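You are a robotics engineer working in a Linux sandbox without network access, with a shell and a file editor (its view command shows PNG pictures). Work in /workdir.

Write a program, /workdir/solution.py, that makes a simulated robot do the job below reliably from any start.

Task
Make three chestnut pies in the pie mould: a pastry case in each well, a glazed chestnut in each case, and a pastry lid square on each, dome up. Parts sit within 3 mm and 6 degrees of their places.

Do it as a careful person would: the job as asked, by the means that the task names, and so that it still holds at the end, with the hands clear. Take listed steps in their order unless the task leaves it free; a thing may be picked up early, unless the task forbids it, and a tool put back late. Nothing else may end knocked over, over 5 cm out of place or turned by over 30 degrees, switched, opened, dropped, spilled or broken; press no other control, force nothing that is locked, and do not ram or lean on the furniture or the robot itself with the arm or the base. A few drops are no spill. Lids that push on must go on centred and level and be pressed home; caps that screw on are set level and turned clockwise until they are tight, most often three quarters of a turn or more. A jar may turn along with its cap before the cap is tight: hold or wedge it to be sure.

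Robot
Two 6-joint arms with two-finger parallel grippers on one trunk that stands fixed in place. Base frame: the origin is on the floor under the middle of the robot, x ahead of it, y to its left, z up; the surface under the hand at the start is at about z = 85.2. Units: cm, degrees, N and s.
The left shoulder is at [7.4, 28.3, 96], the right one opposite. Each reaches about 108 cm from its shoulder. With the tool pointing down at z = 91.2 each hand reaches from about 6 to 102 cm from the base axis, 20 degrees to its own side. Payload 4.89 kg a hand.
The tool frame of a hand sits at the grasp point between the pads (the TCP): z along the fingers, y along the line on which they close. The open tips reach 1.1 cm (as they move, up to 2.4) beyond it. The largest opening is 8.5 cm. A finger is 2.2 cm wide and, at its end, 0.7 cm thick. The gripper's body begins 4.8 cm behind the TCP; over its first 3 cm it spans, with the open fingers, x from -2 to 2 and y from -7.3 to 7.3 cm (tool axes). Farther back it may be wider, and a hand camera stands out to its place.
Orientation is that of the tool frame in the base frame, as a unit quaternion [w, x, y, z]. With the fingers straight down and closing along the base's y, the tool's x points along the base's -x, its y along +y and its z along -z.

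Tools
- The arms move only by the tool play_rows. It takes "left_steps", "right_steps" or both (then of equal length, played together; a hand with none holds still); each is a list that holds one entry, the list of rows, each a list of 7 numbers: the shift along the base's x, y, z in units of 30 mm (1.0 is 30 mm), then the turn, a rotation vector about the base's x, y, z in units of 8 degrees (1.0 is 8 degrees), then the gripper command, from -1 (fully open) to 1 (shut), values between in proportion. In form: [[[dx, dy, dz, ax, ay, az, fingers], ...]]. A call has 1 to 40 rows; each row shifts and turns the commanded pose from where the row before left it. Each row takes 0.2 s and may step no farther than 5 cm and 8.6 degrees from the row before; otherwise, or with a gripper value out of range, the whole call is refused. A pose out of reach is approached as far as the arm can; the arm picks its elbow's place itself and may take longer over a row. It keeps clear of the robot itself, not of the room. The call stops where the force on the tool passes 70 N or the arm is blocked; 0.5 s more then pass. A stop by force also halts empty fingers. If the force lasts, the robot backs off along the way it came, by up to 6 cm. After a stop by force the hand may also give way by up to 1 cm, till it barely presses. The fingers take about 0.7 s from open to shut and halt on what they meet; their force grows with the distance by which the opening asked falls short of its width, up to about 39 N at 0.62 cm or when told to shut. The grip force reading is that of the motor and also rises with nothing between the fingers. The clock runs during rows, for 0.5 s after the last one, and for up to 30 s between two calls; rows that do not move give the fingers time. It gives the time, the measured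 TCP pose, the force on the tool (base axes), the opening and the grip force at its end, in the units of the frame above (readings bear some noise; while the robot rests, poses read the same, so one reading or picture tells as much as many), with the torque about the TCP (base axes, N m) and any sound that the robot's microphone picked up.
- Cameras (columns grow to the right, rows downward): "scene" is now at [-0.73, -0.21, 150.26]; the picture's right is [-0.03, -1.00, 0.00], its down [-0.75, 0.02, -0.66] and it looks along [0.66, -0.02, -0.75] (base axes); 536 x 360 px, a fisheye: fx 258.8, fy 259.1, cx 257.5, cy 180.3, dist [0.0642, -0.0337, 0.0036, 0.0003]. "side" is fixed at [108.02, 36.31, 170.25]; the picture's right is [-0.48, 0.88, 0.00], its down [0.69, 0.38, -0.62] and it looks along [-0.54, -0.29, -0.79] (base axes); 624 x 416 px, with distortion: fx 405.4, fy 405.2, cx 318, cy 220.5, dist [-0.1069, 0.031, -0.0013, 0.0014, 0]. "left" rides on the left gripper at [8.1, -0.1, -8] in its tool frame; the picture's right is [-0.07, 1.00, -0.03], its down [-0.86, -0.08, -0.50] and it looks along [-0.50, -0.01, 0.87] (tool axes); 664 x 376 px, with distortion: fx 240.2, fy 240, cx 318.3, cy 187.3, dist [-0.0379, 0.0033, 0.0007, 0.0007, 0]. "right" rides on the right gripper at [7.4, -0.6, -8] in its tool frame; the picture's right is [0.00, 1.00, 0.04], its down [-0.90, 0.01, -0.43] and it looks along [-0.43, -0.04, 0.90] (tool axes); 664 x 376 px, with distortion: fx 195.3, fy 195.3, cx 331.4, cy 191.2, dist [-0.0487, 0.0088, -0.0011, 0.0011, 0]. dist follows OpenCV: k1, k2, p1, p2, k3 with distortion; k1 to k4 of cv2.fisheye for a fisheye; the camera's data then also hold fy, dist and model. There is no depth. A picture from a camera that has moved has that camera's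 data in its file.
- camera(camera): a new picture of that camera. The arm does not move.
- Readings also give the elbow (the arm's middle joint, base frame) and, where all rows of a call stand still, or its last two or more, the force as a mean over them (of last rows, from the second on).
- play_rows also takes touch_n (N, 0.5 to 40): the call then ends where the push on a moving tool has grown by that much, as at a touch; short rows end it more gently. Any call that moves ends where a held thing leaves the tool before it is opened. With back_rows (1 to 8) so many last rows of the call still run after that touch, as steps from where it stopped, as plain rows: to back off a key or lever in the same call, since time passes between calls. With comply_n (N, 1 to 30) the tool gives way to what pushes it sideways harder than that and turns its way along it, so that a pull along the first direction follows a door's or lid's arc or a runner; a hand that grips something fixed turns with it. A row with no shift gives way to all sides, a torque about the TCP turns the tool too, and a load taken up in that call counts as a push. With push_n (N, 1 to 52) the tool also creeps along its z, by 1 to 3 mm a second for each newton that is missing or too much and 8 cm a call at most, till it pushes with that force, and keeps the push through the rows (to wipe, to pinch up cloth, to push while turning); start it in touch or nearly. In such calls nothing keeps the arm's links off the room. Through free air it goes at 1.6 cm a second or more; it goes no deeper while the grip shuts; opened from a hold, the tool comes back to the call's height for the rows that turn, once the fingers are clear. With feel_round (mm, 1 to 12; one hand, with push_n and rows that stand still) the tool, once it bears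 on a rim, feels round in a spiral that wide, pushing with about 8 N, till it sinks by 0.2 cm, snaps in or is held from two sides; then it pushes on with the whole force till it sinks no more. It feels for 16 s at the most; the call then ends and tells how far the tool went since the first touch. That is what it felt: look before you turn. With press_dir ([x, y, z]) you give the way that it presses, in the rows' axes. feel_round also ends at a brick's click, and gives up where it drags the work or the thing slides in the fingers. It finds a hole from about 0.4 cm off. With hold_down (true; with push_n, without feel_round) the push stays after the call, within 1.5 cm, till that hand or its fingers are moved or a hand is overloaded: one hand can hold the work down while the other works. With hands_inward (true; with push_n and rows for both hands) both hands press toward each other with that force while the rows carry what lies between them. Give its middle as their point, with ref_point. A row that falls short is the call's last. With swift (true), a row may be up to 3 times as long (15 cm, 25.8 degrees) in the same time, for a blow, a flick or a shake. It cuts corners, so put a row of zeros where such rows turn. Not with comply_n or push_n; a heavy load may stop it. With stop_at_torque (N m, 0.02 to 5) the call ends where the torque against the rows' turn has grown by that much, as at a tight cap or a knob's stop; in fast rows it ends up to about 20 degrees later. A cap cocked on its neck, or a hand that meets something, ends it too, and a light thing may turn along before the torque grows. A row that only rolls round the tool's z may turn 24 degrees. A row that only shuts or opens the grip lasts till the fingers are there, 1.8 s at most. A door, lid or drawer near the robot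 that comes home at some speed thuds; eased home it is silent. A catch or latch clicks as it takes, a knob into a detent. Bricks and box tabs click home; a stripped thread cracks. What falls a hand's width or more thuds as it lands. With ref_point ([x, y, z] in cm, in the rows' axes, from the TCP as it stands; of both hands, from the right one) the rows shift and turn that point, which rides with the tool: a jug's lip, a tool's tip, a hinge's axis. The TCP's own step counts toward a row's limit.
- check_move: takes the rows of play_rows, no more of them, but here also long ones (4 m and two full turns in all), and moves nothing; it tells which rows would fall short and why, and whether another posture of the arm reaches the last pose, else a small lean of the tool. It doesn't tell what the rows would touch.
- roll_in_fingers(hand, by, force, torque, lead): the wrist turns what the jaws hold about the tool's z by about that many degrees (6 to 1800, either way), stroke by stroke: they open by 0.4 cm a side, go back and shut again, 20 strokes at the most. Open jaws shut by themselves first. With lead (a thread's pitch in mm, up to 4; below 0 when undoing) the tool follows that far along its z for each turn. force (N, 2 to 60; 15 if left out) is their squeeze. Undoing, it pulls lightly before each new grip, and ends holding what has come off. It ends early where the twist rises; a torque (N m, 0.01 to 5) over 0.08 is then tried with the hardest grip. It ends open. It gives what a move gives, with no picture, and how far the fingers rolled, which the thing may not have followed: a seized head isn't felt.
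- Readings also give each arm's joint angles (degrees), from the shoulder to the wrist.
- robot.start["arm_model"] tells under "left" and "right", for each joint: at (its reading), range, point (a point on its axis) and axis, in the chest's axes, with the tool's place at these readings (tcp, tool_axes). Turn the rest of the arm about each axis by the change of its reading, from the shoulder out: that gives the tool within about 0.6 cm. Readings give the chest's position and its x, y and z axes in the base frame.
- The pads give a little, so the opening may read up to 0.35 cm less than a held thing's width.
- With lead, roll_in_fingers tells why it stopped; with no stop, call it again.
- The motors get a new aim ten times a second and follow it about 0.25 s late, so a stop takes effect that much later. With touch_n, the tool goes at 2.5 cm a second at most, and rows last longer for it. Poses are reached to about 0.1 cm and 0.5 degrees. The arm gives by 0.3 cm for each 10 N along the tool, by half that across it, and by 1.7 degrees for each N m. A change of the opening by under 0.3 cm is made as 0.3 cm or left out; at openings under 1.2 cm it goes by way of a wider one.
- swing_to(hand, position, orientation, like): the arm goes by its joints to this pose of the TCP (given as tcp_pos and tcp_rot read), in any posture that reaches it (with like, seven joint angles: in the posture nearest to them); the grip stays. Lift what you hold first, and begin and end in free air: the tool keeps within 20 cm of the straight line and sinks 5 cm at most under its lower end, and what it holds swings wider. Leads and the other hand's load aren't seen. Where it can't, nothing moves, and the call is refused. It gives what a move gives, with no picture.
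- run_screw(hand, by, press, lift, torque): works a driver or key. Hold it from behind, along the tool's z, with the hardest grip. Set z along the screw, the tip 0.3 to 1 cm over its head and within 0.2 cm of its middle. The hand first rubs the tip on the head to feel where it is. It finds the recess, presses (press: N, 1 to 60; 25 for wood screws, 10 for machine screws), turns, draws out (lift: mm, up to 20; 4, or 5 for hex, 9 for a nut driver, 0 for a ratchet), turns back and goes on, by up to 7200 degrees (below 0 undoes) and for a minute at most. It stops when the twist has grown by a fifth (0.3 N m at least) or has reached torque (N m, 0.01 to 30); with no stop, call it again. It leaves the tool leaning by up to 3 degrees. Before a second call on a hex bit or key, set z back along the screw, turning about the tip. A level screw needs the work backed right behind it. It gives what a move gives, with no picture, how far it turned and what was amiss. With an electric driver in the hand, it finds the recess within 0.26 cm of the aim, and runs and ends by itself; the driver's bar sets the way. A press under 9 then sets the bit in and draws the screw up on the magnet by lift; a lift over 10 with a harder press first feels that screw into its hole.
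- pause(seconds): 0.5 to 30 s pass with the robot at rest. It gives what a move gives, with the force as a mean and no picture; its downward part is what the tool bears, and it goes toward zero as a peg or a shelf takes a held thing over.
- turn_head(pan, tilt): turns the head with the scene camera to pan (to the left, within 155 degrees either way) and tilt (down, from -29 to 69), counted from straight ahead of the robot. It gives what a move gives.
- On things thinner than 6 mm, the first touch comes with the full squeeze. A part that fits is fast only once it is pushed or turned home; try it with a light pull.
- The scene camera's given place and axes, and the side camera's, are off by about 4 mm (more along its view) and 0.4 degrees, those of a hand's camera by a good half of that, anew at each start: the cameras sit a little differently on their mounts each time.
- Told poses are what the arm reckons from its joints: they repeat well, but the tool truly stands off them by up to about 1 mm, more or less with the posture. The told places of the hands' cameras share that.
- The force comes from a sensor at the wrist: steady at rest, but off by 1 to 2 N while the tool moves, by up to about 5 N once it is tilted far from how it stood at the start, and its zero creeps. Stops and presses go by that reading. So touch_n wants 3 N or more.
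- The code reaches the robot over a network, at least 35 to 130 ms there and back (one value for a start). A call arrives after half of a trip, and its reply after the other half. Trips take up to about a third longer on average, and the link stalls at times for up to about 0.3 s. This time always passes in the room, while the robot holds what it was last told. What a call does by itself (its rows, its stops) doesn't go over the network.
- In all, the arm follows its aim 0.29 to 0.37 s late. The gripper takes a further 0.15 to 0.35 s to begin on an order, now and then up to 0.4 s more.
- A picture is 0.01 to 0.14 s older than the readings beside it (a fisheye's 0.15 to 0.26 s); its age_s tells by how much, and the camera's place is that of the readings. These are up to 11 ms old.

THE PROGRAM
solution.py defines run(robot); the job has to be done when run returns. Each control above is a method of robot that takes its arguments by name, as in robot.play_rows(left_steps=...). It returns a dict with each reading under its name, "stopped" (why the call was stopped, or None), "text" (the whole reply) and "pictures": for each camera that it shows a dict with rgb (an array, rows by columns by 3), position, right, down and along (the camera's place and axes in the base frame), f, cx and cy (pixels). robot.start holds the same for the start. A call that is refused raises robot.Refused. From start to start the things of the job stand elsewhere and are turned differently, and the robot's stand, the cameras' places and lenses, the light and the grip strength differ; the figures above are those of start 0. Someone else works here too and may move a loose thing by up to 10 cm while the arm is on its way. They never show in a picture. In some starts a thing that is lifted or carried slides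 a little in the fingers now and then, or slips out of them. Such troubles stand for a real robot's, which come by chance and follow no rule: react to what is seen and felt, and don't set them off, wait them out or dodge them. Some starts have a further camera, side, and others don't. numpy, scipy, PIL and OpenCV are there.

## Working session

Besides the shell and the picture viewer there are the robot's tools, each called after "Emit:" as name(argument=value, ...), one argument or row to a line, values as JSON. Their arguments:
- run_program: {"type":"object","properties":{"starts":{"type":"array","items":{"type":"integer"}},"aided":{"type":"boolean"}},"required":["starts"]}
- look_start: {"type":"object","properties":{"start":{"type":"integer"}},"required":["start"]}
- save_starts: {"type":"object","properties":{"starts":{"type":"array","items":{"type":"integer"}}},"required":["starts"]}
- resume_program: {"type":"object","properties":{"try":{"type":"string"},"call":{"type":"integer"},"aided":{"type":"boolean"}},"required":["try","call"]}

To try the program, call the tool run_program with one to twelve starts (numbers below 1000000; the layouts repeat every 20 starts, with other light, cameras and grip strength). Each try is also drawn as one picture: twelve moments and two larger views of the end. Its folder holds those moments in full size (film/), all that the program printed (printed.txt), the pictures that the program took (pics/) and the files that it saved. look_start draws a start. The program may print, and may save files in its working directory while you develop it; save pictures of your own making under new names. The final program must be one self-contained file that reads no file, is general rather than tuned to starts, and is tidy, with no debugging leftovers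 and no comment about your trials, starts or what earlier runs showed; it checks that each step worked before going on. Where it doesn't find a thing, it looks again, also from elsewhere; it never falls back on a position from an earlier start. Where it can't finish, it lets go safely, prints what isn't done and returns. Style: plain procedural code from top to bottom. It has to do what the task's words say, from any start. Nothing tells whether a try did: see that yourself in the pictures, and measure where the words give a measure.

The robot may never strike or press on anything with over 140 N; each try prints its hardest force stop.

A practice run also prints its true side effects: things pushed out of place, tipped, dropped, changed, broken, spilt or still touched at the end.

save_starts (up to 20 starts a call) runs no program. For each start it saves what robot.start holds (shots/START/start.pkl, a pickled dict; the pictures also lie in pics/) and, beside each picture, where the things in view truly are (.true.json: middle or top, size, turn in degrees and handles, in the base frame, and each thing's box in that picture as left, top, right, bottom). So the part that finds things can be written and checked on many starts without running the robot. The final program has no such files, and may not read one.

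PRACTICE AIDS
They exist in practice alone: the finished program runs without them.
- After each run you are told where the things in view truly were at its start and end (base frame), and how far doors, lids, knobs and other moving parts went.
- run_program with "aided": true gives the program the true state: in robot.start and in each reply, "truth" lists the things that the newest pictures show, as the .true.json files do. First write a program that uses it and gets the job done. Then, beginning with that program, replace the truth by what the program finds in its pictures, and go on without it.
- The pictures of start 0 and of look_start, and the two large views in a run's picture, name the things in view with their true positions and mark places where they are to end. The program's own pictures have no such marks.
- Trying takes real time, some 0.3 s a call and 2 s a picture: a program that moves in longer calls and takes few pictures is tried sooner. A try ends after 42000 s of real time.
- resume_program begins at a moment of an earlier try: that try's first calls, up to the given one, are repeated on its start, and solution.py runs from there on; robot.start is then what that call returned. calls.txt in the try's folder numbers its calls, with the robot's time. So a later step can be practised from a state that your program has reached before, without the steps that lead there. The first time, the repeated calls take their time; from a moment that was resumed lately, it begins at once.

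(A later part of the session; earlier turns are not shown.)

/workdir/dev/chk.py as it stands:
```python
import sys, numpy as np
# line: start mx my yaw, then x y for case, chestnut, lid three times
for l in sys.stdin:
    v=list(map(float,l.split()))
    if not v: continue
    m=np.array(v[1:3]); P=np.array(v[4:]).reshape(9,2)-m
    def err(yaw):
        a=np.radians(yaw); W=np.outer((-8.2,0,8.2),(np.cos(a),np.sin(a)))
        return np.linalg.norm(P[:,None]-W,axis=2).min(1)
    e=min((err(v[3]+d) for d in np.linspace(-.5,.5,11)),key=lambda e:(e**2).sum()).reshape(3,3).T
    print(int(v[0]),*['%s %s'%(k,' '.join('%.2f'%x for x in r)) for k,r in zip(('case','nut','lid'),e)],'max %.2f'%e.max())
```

Emit:
run_program(
  starts=[1000,1001,1002,1003,1004,1005,1006,1007,1008,1009],
)

```text
start 1000: the program ran to its end; ended at 624 s after 411 calls; force stops 0; side effects: none; picture: runs/072_start1000/film.png
truly, at the start (base frame, cm): pie mould middle [61.5, -2.7, 86.3], turned 35.0 degrees; pastry case middle [79.7, 35.4, 86.7], turned -47.0 degrees; glazed chestnut middle [52.4, 9.7, 86.8], turned 168.0 degrees; pastry lid middle [77.1, 16.1, 86.7], turned 85.0 degrees; pastry case middle [61.2, 16.4, 86.7], turned 159.0 degrees; glazed chestnut middle [51.1, 16.3, 86.8], turned 10.0 degrees; pastry lid middle [39.0, -8.6, 86.7], turned 106.0 degrees; pastry case middle [35.5, -0.9, 87.3], turned 52.0 degrees; glazed chestnut middle [46.2, 13.3, 86.8], turned -117.0 degrees; pastry lid middle [41.4, -18.1, 86.7], turned 159.0 degrees; shallow chestnut dish middle [49.4, 12.3, 86.0], turned 28.0 degrees; green board middle [40.1, -8.9, 85.5], turned 21.0 degrees; blue board middle [71.1, 22.1, 85.5], turned 50.0 degrees
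truly, at the end (base frame, cm): pie mould middle [61.5, -2.7, 86.3], turned 35.0 degrees; pastry case middle [68.1, 2.0, 87.1], turned -146.0 degrees; glazed chestnut middle [68.2, 2.0, 87.1], turned -141.0 degrees; pastry lid middle [68.2, 2.0, 89.4], turned 34.0 degrees; pastry case middle [61.6, -2.7, 87.1], turned 125.0 degrees; glazed chestnut middle [61.5, -2.7, 87.1], turned 30.0 degrees; pastry lid middle [54.8, -7.4, 89.4], turned 124.0 degrees; pastry case middle [54.7, -7.4, 87.1], turned 34.0 degrees; glazed chestnut middle [54.7, -7.3, 87.1], turned -146.0 degrees; pastry lid middle [61.5, -2.7, 89.4], turned -146.0 degrees
truly, parts that move: scale power button slides from 0 (shut) to 2 (open) mm: -0 at the start, -0 to -0 on the way, -0 at the end; scale tare button slides from 0 (shut) to 2 (open) mm: -0 at the start, -0 to -0 on the way, -0 at the end
trouble: a lid slipped out of the fingers

start 1001: the program ran to its end; ended at 533 s after 312 calls; force stops 0; side effects: none; picture: runs/072_start1001/film.png
truly, at the start (base frame, cm): pie mould middle [71.3, -10.0, 86.5], turned -132.0 degrees; pastry case middle [74.4, 30.5, 87.3], turned 53.0 degrees; glazed chestnut middle [62.4, 5.6, 87.0], turned 79.0 degrees; pastry lid middle [75.8, 21.8, 86.9], turned 26.0 degrees; pastry case middle [87.0, 22.7, 87.2], turned -105.0 degrees; glazed chestnut middle [58.9, 7.8, 87.0], turned 48.0 degrees; pastry lid middle [54.8, -25.5, 86.9], turned 149.0 degrees; pastry case middle [81.9, 14.2, 87.5], turned 87.0 degrees; glazed chestnut middle [56.2, 2.2, 87.0], turned -124.0 degrees; pastry lid middle [88.8, 10.9, 86.9], turned -24.0 degrees; shallow chestnut dish middle [58.4, 5.2, 86.3], turned 62.0 degrees; blue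 board middle [51.2, -18.2, 85.7], turned 19.0 degrees; green board middle [82.1, 16.7, 85.7], turned 39.0 degrees
truly, at the end (base frame, cm): pie mould middle [71.3, -10.0, 86.5], turned -132.0 degrees; pastry case middle [65.8, -16.1, 87.3], turned 48.0 degrees; glazed chestnut middle [71.2, -9.9, 87.3], turned 51.0 degrees; pastry lid middle [71.3, -9.9, 89.6], turned -42.0 degrees; pastry case middle [76.7, -3.9, 87.3], turned -132.0 degrees; glazed chestnut middle [76.7, -3.9, 87.3], turned 49.0 degrees; pastry lid middle [65.8, -16.1, 89.6], turned 138.0 degrees; pastry case middle [71.3, -10.0, 87.3], turned 48.0 degrees; glazed chestnut middle [65.7, -16.1, 87.3], turned -135.0 degrees; pastry lid middle [76.8, -3.9, 89.6], turned -42.0 degrees
truly, parts that move: scale power button slides from 0 (shut) to 2 (open) mm: -0 at the start, -0 to -0 on the way, -0 at the end; scale tare button slides from 0 (shut) to 2 (open) mm: -0 at the start, -0 to -0 on the way, -0 at the end

start 1002: the program ran to its end; ended at 596 s after 345 calls; force stops 0; side effects: none; picture: runs/072_start1002/film.png
truly, at the start (base frame, cm): pie mould middle [59.7, -1.5, 85.7], turned -113.0 degrees; pastry case middle [57.3, 31.5, 86.7], turned 43.0 degrees; glazed chestnut middle [50.0, 11.3, 86.2], turned 84.0 degrees; pastry lid middle [73.4, 21.5, 86.1], turned 73.0 degrees; pastry case middle [68.2, 30.4, 86.7], turned 71.0 degrees; glazed chestnut middle [46.4, 16.2, 86.2], turned 154.0 degrees; pastry lid middle [44.5, -12.2, 86.1], turned 173.0 degrees; pastry case middle [36.4, -9.5, 86.7], turned 30.0 degrees; glazed chestnut middle [45.6, 11.0, 86.2], turned 178.0 degrees; pastry lid middle [51.8, -20.4, 86.1], turned -89.0 degrees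; blue board middle [67.6, 29.2, 84.9], turned 53.0 degrees; shallow chestnut dish middle [47.6, 14.9, 85.5], turned 69.0 degrees; green board middle [43.6, -12.9, 84.9], turned 51.0 degrees; kitchen scale middle [87.4, 39.2, 85.8], turned 76.0 degrees; scale power button middle [90.2, 33.2, 86.4], slid to -0.0 (shut 0.0, open 0.2); scale tare button middle [91.8, 42.8, 86.4], slid to -0.0 (shut 0.0, open 0.2)
truly, at the end (base frame, cm): pie mould middle [59.7, -1.5, 85.7], turned -113.0 degrees; pastry case middle [62.9, 6.0, 86.5], turned -22.0 degrees; glazed chestnut middle [59.7, -1.5, 86.5], turned 65.0 degrees; pastry lid middle [62.9, 6.0, 88.8], turned 67.0 degrees; pastry case middle [59.7, -1.5, 86.5], turned 68.0 degrees; glazed chestnut middle [56.5, -9.1, 86.5], turned 64.0 degrees; pastry lid middle [59.7, -1.6, 88.8], turned 157.0 degrees; pastry case middle [56.7, -9.1, 86.5], turned 68.0 degrees; glazed chestnut middle [62.9, 6.0, 86.5], turned -119.0 degrees; pastry lid middle [56.7, -9.1, 88.8], turned -23.0 degrees
truly, parts that move: scale power button slides from 0 (shut) to 2 (open) mm: -0 at the start, -0 to -0 on the way, -0 at the end; scale tare button slides from 0 (shut) to 2 (open) mm: -0 at the start, -0 to -0 on the way, -0 at the end

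start 1003: the program ran to its end; ended at 530 s after 318 calls; force stops 0; side effects: none; picture: runs/072_start1003/film.png
truly, at the start (base frame, cm): pie mould middle [69.1, -5.7, 87.1], turned 43.0 degrees; pastry case middle [69.6, 27.9, 88.0], turned 55.0 degrees; glazed chestnut middle [55.7, -2.2, 87.5], turned -118.0 degrees; pastry lid middle [46.7, -14.2, 87.5], turned 118.0 degrees; pastry case middle [53.3, -21.2, 88.0], turned -102.0 degrees; glazed chestnut middle [53.2, 2.7, 87.5], turned 172.0 degrees; pastry lid middle [64.7, 22.1, 87.5], turned 145.0 degrees; pastry case middle [82.8, 15.2, 88.0], turned 118.0 degrees; glazed chestnut middle [50.8, -1.3, 87.5], turned 43.0 degrees; pastry lid middle [40.9, -5.6, 87.5], turned -42.0 degrees; green board middle [45.6, -15.0, 86.3], turned 38.0 degrees; shallow chestnut dish middle [53.8, -1.3, 86.8], turned 49.0 degrees; blue board middle [75.0, 19.8, 86.3], turned 55.0 degrees
truly, at the end (base frame, cm): pie mould middle [69.1, -5.7, 87.1], turned 43.0 degrees; pastry case middle [69.2, -5.7, 87.8], turned 43.0 degrees; glazed chestnut middle [69.0, -5.5, 87.8], turned -133.0 degrees; pastry lid middle [75.1, -0.1, 90.2], turned 133.0 degrees; pastry case middle [63.0, -11.2, 87.8], turned -137.0 degrees; glazed chestnut middle [63.0, -11.1, 87.8], turned -140.0 degrees; pastry lid middle [69.0, -5.6, 90.2], turned 132.0 degrees; pastry case middle [75.1, -0.1, 87.8], turned 42.0 degrees; glazed chestnut middle [75.2, 0.0, 87.8], turned 42.0 degrees; pastry lid middle [63.0, -11.3, 90.2], turned -48.0 degrees
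truly, parts that move: scale power button slides from 0 (shut) to 2 (open) mm: -0 at the start, -0 to -0 on the way, -0 at the end; scale tare button slides from 0 (shut) to 2 (open) mm: -0 at the start, -0 to -0 on the way, -0 at the end

start 1004: the program ran to its end; ended at 520 s after 307 calls; force stops 0; side effects: none; picture: runs/072_start1004/film.png
truly, at the start (base frame, cm): pie mould middle [61.2, -6.3, 86.3], turned 50.0 degrees; pastry case middle [61.4, 27.2, 87.3], turned -148.0 degrees; glazed chestnut middle [53.1, 2.9, 86.8], turned -115.0 degrees; pastry lid middle [29.7, -11.9, 86.7], turned -26.0 degrees; pastry case middle [76.4, 29.1, 86.7], turned -105.0 degrees; glazed chestnut middle [51.0, 8.0, 86.8], turned 135.0 degrees; pastry lid middle [37.2, -15.8, 86.7], turned 159.0 degrees; pastry case middle [73.3, 13.3, 87.3], turned -143.0 degrees; glazed chestnut middle [48.4, 3.2, 86.8], turned 97.0 degrees; pastry lid middle [44.9, -23.5, 86.7], turned -40.0 degrees; blue board middle [67.7, 18.1, 85.5], turned 51.0 degrees; green board middle [38.0, -16.5, 85.5], turned 51.0 degrees; shallow chestnut dish middle [50.5, 3.7, 86.1], turned 42.0 degrees
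truly, at the end (base frame, cm): pie mould middle [61.2, -6.3, 86.3], turned 50.0 degrees; pastry case middle [61.3, -6.3, 87.1], turned 140.0 degrees; glazed chestnut middle [66.6, -0.1, 87.1], turned -129.0 degrees; pastry lid middle [61.3, -6.4, 89.4], turned -40.0 degrees; pastry case middle [55.9, -12.6, 87.1], turned -130.0 degrees; glazed chestnut middle [61.2, -6.3, 87.1], turned 32.0 degrees; pastry lid middle [55.9, -12.6, 89.4], turned 140.0 degrees; pastry case middle [66.5, -0.1, 87.1], turned -130.0 degrees; glazed chestnut middle [56.0, -12.5, 87.1], turned 48.0 degrees; pastry lid middle [66.5, -0.1, 89.4], turned -40.0 degrees
truly, parts that move: scale power button slides from 0 (shut) to 2 (open) mm: -0 at the start, -0 to -0 on the way, -0 at the end; scale tare button slides from 0 (shut) to 2 (open) mm: -0 at the start, -0 to -0 on the way, -0 at the end

start 1005: the program ran to its end; ended at 615 s after 345 calls; force stops 0; side effects: none; picture: runs/072_start1005/film.png
truly, at the start (base frame, cm): pie mould middle [59.0, -3.2, 85.5], turned 78.0 degrees; pastry case middle [44.4, 9.7, 85.8], turned 55.0 degrees; glazed chestnut middle [41.3, -2.8, 85.9], turned 132.0 degrees; pastry lid middle [42.4, -20.6, 85.9], turned -40.0 degrees; pastry case middle [47.3, 21.6, 86.4], turned 54.0 degrees; glazed chestnut middle [39.2, 1.9, 85.9], turned 68.0 degrees; pastry lid middle [50.8, -22.5, 85.9], turned -39.0 degrees; pastry case middle [58.6, -23.4, 86.4], turned 168.0 degrees; glazed chestnut middle [37.3, -4.9, 85.9], turned 47.0 degrees; pastry lid middle [56.2, 21.0, 85.9], turned -107.0 degrees; green board middle [50.8, -22.5, 84.7], turned 81.0 degrees; blue board middle [46.3, 21.6, 84.7], turned 87.0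 degrees; scale power button middle [67.5, 37.9, 86.1], slid to -0.0 (shut 0.0, open 0.2); kitchen scale middle [61.4, 40.4, 85.5], turned 118.0 degrees; scale tare button middle [62.3, 46.0, 86.1], slid to -0.0 (shut 0.0, open 0.2); shallow chestnut dish middle [38.9, -2.5, 85.2], turned 70.0 degrees
truly, at the end (base frame, cm): pie mould middle [59.0, -3.2, 85.5], turned 78.0 degrees; pastry case middle [59.1, -3.2, 86.2], turned 78.0 degrees; glazed chestnut middle [57.2, -11.1, 86.2], turned 68.0 degrees; pastry lid middle [57.4, -11.2, 88.6], turned -12.0 degrees; pastry case middle [60.7, 4.9, 86.2], turned 78.0 degrees; glazed chestnut middle [60.6, 4.8, 86.2], turned 79.0 degrees; pastry lid middle [59.0, -3.2, 88.6], turned -12.0 degrees; pastry case middle [57.4, -11.3, 86.2], turned 168.0 degrees; glazed chestnut middle [59.0, -3.3, 86.2], turned 77.0 degrees; pastry lid middle [60.6, 4.8, 88.6], turned -102.0 degrees; egg wash bowl middle [60.6, 69.8, 86.7], turned 59.0 degrees; scale tare button middle [62.3, 46.0, 86.1], slid to -0.0 (shut 0.0, open 0.2); kitchen scale middle [61.4, 40.4, 85.5], turned 118.0 degrees; scale power button middle [67.5, 37.9, 86.1], slid to -0.0 (shut 0.0, open 0.2)
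truly, parts that move: scale power button slides from 0 (shut) to 2 (open) mm: -0 at the start, -0 to -0 on the way, -0 at the end; scale tare button slides from 0 (shut) to 2 (open) mm: -0 at the start, -0 to -0 on the way, -0 at the end

start 1006: the program ran to its end; ended at 536 s after 342 calls; force stops 0; side effects: none; picture: runs/072_start1006/film.png
truly, at the start (base frame, cm): pie mould middle [53.5, 31.3, 85.3], turned -99.0 degrees; pastry case middle [26.5, 54.9, 86.0], turned 121.0 degrees; glazed chestnut middle [35.8, 34.8, 85.8], turned -73.0 degrees; pastry lid middle [34.0, 8.6, 85.7], turned 21.0 degrees; pastry case middle [37.9, 55.5, 86.3], turned 123.0 degrees; glazed chestnut middle [29.2, 37.1, 85.8], turned 15.0 degrees; pastry lid middle [42.8, 8.3, 85.7], turned 119.0 degrees; pastry case middle [49.2, 55.5, 86.3], turned -102.0 degrees; glazed chestnut middle [31.5, 33.0, 85.8], turned -97.0 degrees; pastry lid middle [53.8, 7.4, 85.7], turned 2.0 degrees; green board middle [44.0, 8.0, 84.5], turned 91.0 degrees; kitchen scale middle [54.1, 70.5, 85.3], turned 83.0 degrees; blue board middle [42.7, 56.8, 84.5], turned 85.0 degrees; scale tare button middle [58.0, 74.7, 86.0], slid to -0.0 (shut 0.0, open 0.2); scale power button middle [57.7, 65.0, 86.0], slid to -0.0 (shut 0.0, open 0.2)
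truly, at the end (base frame, cm): pie mould middle [53.5, 31.3, 85.3], turned -99.0 degrees; pastry case middle [53.5, 31.4, 86.1], turned 81.0 degrees; glazed chestnut middle [54.7, 39.5, 86.1], turned -101.0 degrees; pastry lid middle [52.3, 23.3, 88.4], turned 81.0 degrees; pastry case middle [52.2, 23.3, 86.1], turned 81.0 degrees; glazed chestnut middle [53.5, 31.3, 86.1], turned -96.0 degrees; pastry lid middle [53.6, 31.4, 88.4], turned 171.0 degrees; pastry case middle [54.8, 39.4, 86.1], turned 171.0 degrees; glazed chestnut middle [52.1, 23.2, 86.1], turned -95.0 degrees; pastry lid middle [54.8, 39.5, 88.4], turned -9.0 degrees; blue board middle [42.7, 56.8, 84.5], turned 85.0 degrees; scale power button middle [57.7, 65.0, 86.0], slid to -0.0 (shut 0.0, open 0.2); kitchen scale middle [54.1, 70.5, 85.3], turned 83.0 degrees; shallow chestnut dish middle [32.3, 36.9, 85.0], turned 97.0 degrees; scale tare button middle [58.0, 74.7, 86.0], slid to -0.0 (shut 0.0, open 0.2)
truly, parts that move: scale tare button slides from 0 (shut) to 2 (open) mm: -0 at the start, -0 to -0 on the way, -0 at the end; scale power button slides from 0 (shut) to 2 (open) mm: -0 at the start, -0 to -0 on the way, -0 at the end

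start 1007: the program ran to its end; ended at 460 s after 285 calls; force stops 0; side effects: none; picture: runs/072_start1007/film.png
truly, at the start (base frame, cm): pie mould middle [62.5, -5.8, 86.2], turned 94.0 degrees; pastry case middle [38.3, 17.0, 87.2], turned -75.0 degrees; glazed chestnut middle [52.1, -11.5, 86.7], turned 35.0 degrees; pastry lid middle [47.0, -25.4, 86.6], turned 169.0 degrees; pastry case middle [52.1, 28.1, 86.6], turned 79.0 degrees; glazed chestnut middle [45.9, -12.4, 86.7], turned -109.0 degrees; pastry lid middle [56.2, -27.3, 86.6], turned 177.0 degrees; pastry case middle [64.3, -27.5, 87.2], turned -108.0 degrees; glazed chestnut middle [48.6, -16.5, 86.7], turned 55.0 degrees; pastry lid middle [60.9, 16.4, 86.6], turned 176.0 degrees; green board middle [56.7, -27.5, 85.4], turned 89.0 degrees; blue board middle [50.3, 15.5, 85.4], turned 95.0 degrees; shallow chestnut dish middle [48.1, -13.5, 85.9], turned 108.0 degrees
truly, at the end (base frame, cm): pie mould middle [62.5, -5.8, 86.2], turned 94.0 degrees; pastry case middle [62.0, 2.3, 87.0], turned -86.0 degrees; glazed chestnut middle [62.6, -5.8, 87.0], turned 93.0 degrees; pastry lid middle [62.5, -5.8, 89.3], turned -176.0 degrees; pastry case middle [62.6, -5.8, 87.0], turned 94.0 degrees; glazed chestnut middle [61.9, 2.4, 87.0], turned -83.0 degrees; pastry lid middle [63.2, -14.0, 89.3], turned -176.0 degrees; pastry case middle [63.1, -14.0, 87.0], turned -86.0 degrees; glazed chestnut middle [63.0, -14.0, 87.0], turned 95.0 degrees; pastry lid middle [62.0, 2.3, 89.3], turned -176.0 degrees; egg wash bowl middle [63.8, 68.8, 87.4], turned 41.0 degrees; scale tare button middle [66.6, 49.3, 86.9], slid to -0.0 (shut 0.0, open 0.2); kitchen scale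 middle [67.5, 43.6, 86.2], turned 136.0 degrees
truly, parts that move: scale tare button slides from 0 (shut) to 2 (open) mm: -0 at the start, -0 to -0 on the way, -0 at the end; scale power button slides from 0 (shut) to 2 (open) mm: -0 at the start, -0 to -0 on the way, -0 at the end

start 1008: the program ran to its end; ended at 512 s after 313 calls; force stops 0; side effects: none; picture: runs/072_start1008/film.png
truly, at the start (base frame, cm): pie mould middle [61.7, 1.0, 86.1], turned 49.0 degrees; pastry case middle [62.8, 32.8, 86.8], turned 122.0 degrees; glazed chestnut middle [45.7, 8.7, 86.5], turned 89.0 degrees; pastry lid middle [66.9, 28.1, 86.5], turned -140.0 degrees; pastry case middle [57.0, 21.6, 86.4], turned -35.0 degrees; glazed chestnut middle [44.4, 15.7, 86.5], turned -41.0 degrees; pastry lid middle [74.1, 23.7, 86.5], turned -51.0 degrees; pastry case middle [42.5, -16.2, 87.0], turned -72.0 degrees; glazed chestnut middle [41.9, 11.1, 86.5], turned -74.0 degrees; pastry lid middle [78.3, 14.8, 86.5], turned 165.0 degrees; blue board middle [37.3, -10.8, 85.3], turned 46.0 degrees; shallow chestnut dish middle [45.3, 12.4, 85.8], turned 35.0 degrees; green board middle [73.6, 21.7, 85.3], turned 45.0 degrees; small pan support middle [85.6, -10.8, 87.6], turned 46.0 degrees; scale power button middle [87.0, 26.8, 86.7], slid to -0.0 (shut 0.0, open 0.2); large pan support middle [87.6, -31.6, 87.7], turned 47.0 degrees
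truly, at the end (base frame, cm): pie mould middle [61.7, 1.0, 86.1], turned 49.0 degrees; pastry case middle [67.1, 7.1, 86.8], turned 139.0 degrees; glazed chestnut middle [61.7, 1.0, 86.8], turned 47.0 degrees; pastry lid middle [67.1, 7.1, 89.2], turned 139.0 degrees; pastry case middle [61.7, 1.0, 86.8], turned -41.0 degrees; glazed chestnut middle [56.4, -5.3, 86.8], turned -137.0 degrees; pastry lid middle [61.7, 1.0, 89.2], turned -131.0 degrees; pastry case middle [56.4, -5.3, 86.8], turned -40.0 degrees; glazed chestnut middle [67.1, 7.1, 86.8], turned -131.0 degrees; pastry lid middle [56.4, -5.3, 89.2], turned 139.0 degrees
truly, parts that move: scale power button slides from 0 (shut) to 2 (open) mm: -0 at the start, -0 to -0 on the way, -0 at the end; scale tare button slides from 0 (shut) to 2 (open) mm: -0 at the start, -0 to -0 on the way, -0 at the end

start 1009: the program ran to its end; ended at 489 s after 308 calls; force stops 0; side effects: none; picture: runs/072_start1009/film.png
truly, at the start (base frame, cm): pie mould middle [66.4, -11.5, 85.2], turned 46.0 degrees; pastry case middle [64.3, 13.9, 85.6], turned -99.0 degrees; glazed chestnut middle [56.4, 2.4, 85.7], turned -126.0 degrees; pastry lid middle [51.9, -23.4, 85.6], turned 117.0 degrees; pastry case middle [82.9, 14.7, 86.2], turned -94.0 degrees; glazed chestnut middle [54.1, 7.5, 85.7], turned 118.0 degrees; pastry lid middle [46.5, -15.7, 85.6], turned 115.0 degrees; pastry case middle [75.4, 17.8, 86.2], turned -105.0 degrees; glazed chestnut middle [51.9, 1.6, 85.7], turned 179.0 degrees; pastry lid middle [88.1, 8.8, 85.6], turned -62.0 degrees; shallow chestnut dish middle [53.5, 3.2, 84.9], turned 51.0 degrees; blue board middle [46.3, -17.6, 84.4], turned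 35.0 degrees; green board middle [81.9, 13.0, 84.4], turned 45.0 degrees; large pan support middle [88.1, -43.4, 86.8], turned 55.0 degrees
truly, at the end (base frame, cm): pie mould middle [66.4, -11.5, 85.2], turned 46.0 degrees; pastry case middle [60.7, -17.3, 86.0], turned -134.0 degrees; glazed chestnut middle [72.2, -5.7, 86.0], turned -135.0 degrees; pastry lid middle [66.5, -11.4, 88.3], turned 136.0 degrees; pastry case middle [72.1, -5.7, 86.0], turned -134.0 degrees; glazed chestnut middle [66.4, -11.4, 86.0], turned 50.0 degrees; pastry lid middle [60.7, -17.3, 88.3], turned 136.0 degrees; pastry case middle [66.5, -11.4, 86.0], turned -135.0 degrees; glazed chestnut middle [60.7, -17.3, 86.0], turned -132.0 degrees; pastry lid middle [72.2, -5.6, 88.3], turned -135.0 degrees
truly, parts that move: scale power button slides from 0 (shut) to 2 (open) mm: -0 at the start, -0 to -0 on the way, -0 at the end; scale tare button slides from 0 (shut) to 2 (open) mm: -0 at the start, -0 to -0 on the way, -0 at the end
```

```bash
cd /workdir && python dev/chk.py <<E
1000 61.5 -2.7 35 68.1 2.0 68.2 2.0 68.2 2.0 61.6 -2.7 61.5 -2.7 54.8 -7.4 54.7 -7.4 54.7 -7.3 61.5 -2.7
1001 71.3 -10.0 -132 65.8 -16.1 71.2 -9.9 71.3 -9.9 76.7 -3.9 76.7 -3.9 65.8 -16.1 71.3 -10.0 65.7 -16.1 76.8 -3.9
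1002 59.7 -1.5 -113 62.9 6.0 59.7 -1.5 62.9 6.0 59.7 -1.5 56.5 -9.1 59.7 -1.6 56.7 -9.1 62.9 6.0 56.7 -9.1
1003 69.1 -5.7 43 69.2 -5.7 69.0 -5.5 75.1 -0.1 63.0 -11.2 63.0 -11.1 69.0 -5.6 75.1 -0.1 75.2 0.0 63.0 -11.3
1004 61.2 -6.3 50 61.3 -6.3 66.6 -0.1 61.3 -6.4 55.9 -12.6 61.2 -6.3 55.9 -12.6 66.5 -0.1 56.0 -12.5 66.5 -0.1
1005 59.0 -3.2 78 59.1 -3.2 57.2 -11.1 57.4 -11.2 60.7 4.9 60.6 4.8 59.0 -3.2 57.4 -11.3 59.0 -3.3 60.6 4.8
1006 53.5 31.3 -99 53.5 31.4 54.7 39.5 52.3 23.3 52.2 23.3 53.5 31.3 53.6 31.4 54.8 39.4 52.1 23.2 54.8 39.5
1007 62.5 -5.8 94 62.0 2.3 62.6 -5.8 62.5 -5.8 62.6 -5.8 61.9 2.4 63.2 -14.0 63.1 -14.0 63.0 -14.0 62.0 2.3
1008 61.7 1.0 49 67.1 7.1 61.7 1.0 67.1 7.1 61.7 1.0 56.4 -5.3 61.7 1.0 56.4 -5.3 67.1 7.1 56.4 -5.3
1009 66.4 -11.5 46 60.7 -17.3 72.2 -5.7 66.5 -11.4 72.1 -5.7 66.4 -11.4 60.7 -17.3 66.5 -11.4 60.7 -17.3 72.2 -5.6
E
```

```text
1000 case 0.13 0.10 0.08 nut 0.03 0.00 0.12 lid 0.03 0.03 0.00 max 0.13
1001 case 0.01 0.09 0.00 nut 0.14 0.09 0.11 lid 0.10 0.01 0.01 max 0.14
1002 case 0.10 0.00 0.14 nut 0.00 0.07 0.10 lid 0.10 0.10 0.14 max 0.14
1003 case 0.10 0.07 0.08 nut 0.22 0.15 0.17 lid 0.08 0.14 0.08 max 0.22
1004 case 0.10 0.06 0.05 nut 0.10 0.00 0.12 lid 0.14 0.06 0.05 max 0.14
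1005 case 0.10 0.08 0.08 nut 0.20 0.06 0.10 lid 0.06 0.00 0.06 max 0.20
1006 case 0.10 0.10 0.02 nut 0.13 0.00 0.12 lid 0.13 0.14 0.10 max 0.14
1007 case 0.11 0.10 0.03 nut 0.10 0.03 0.07 lid 0.00 0.13 0.11 max 0.13
1008 case 0.12 0.00 0.11 nut 0.00 0.11 0.12 lid 0.12 0.00 0.11 max 0.12
1009 case 0.07 0.07 0.14 nut 0.07 0.10 0.07 lid 0.14 0.07 0.07 max 0.14
```

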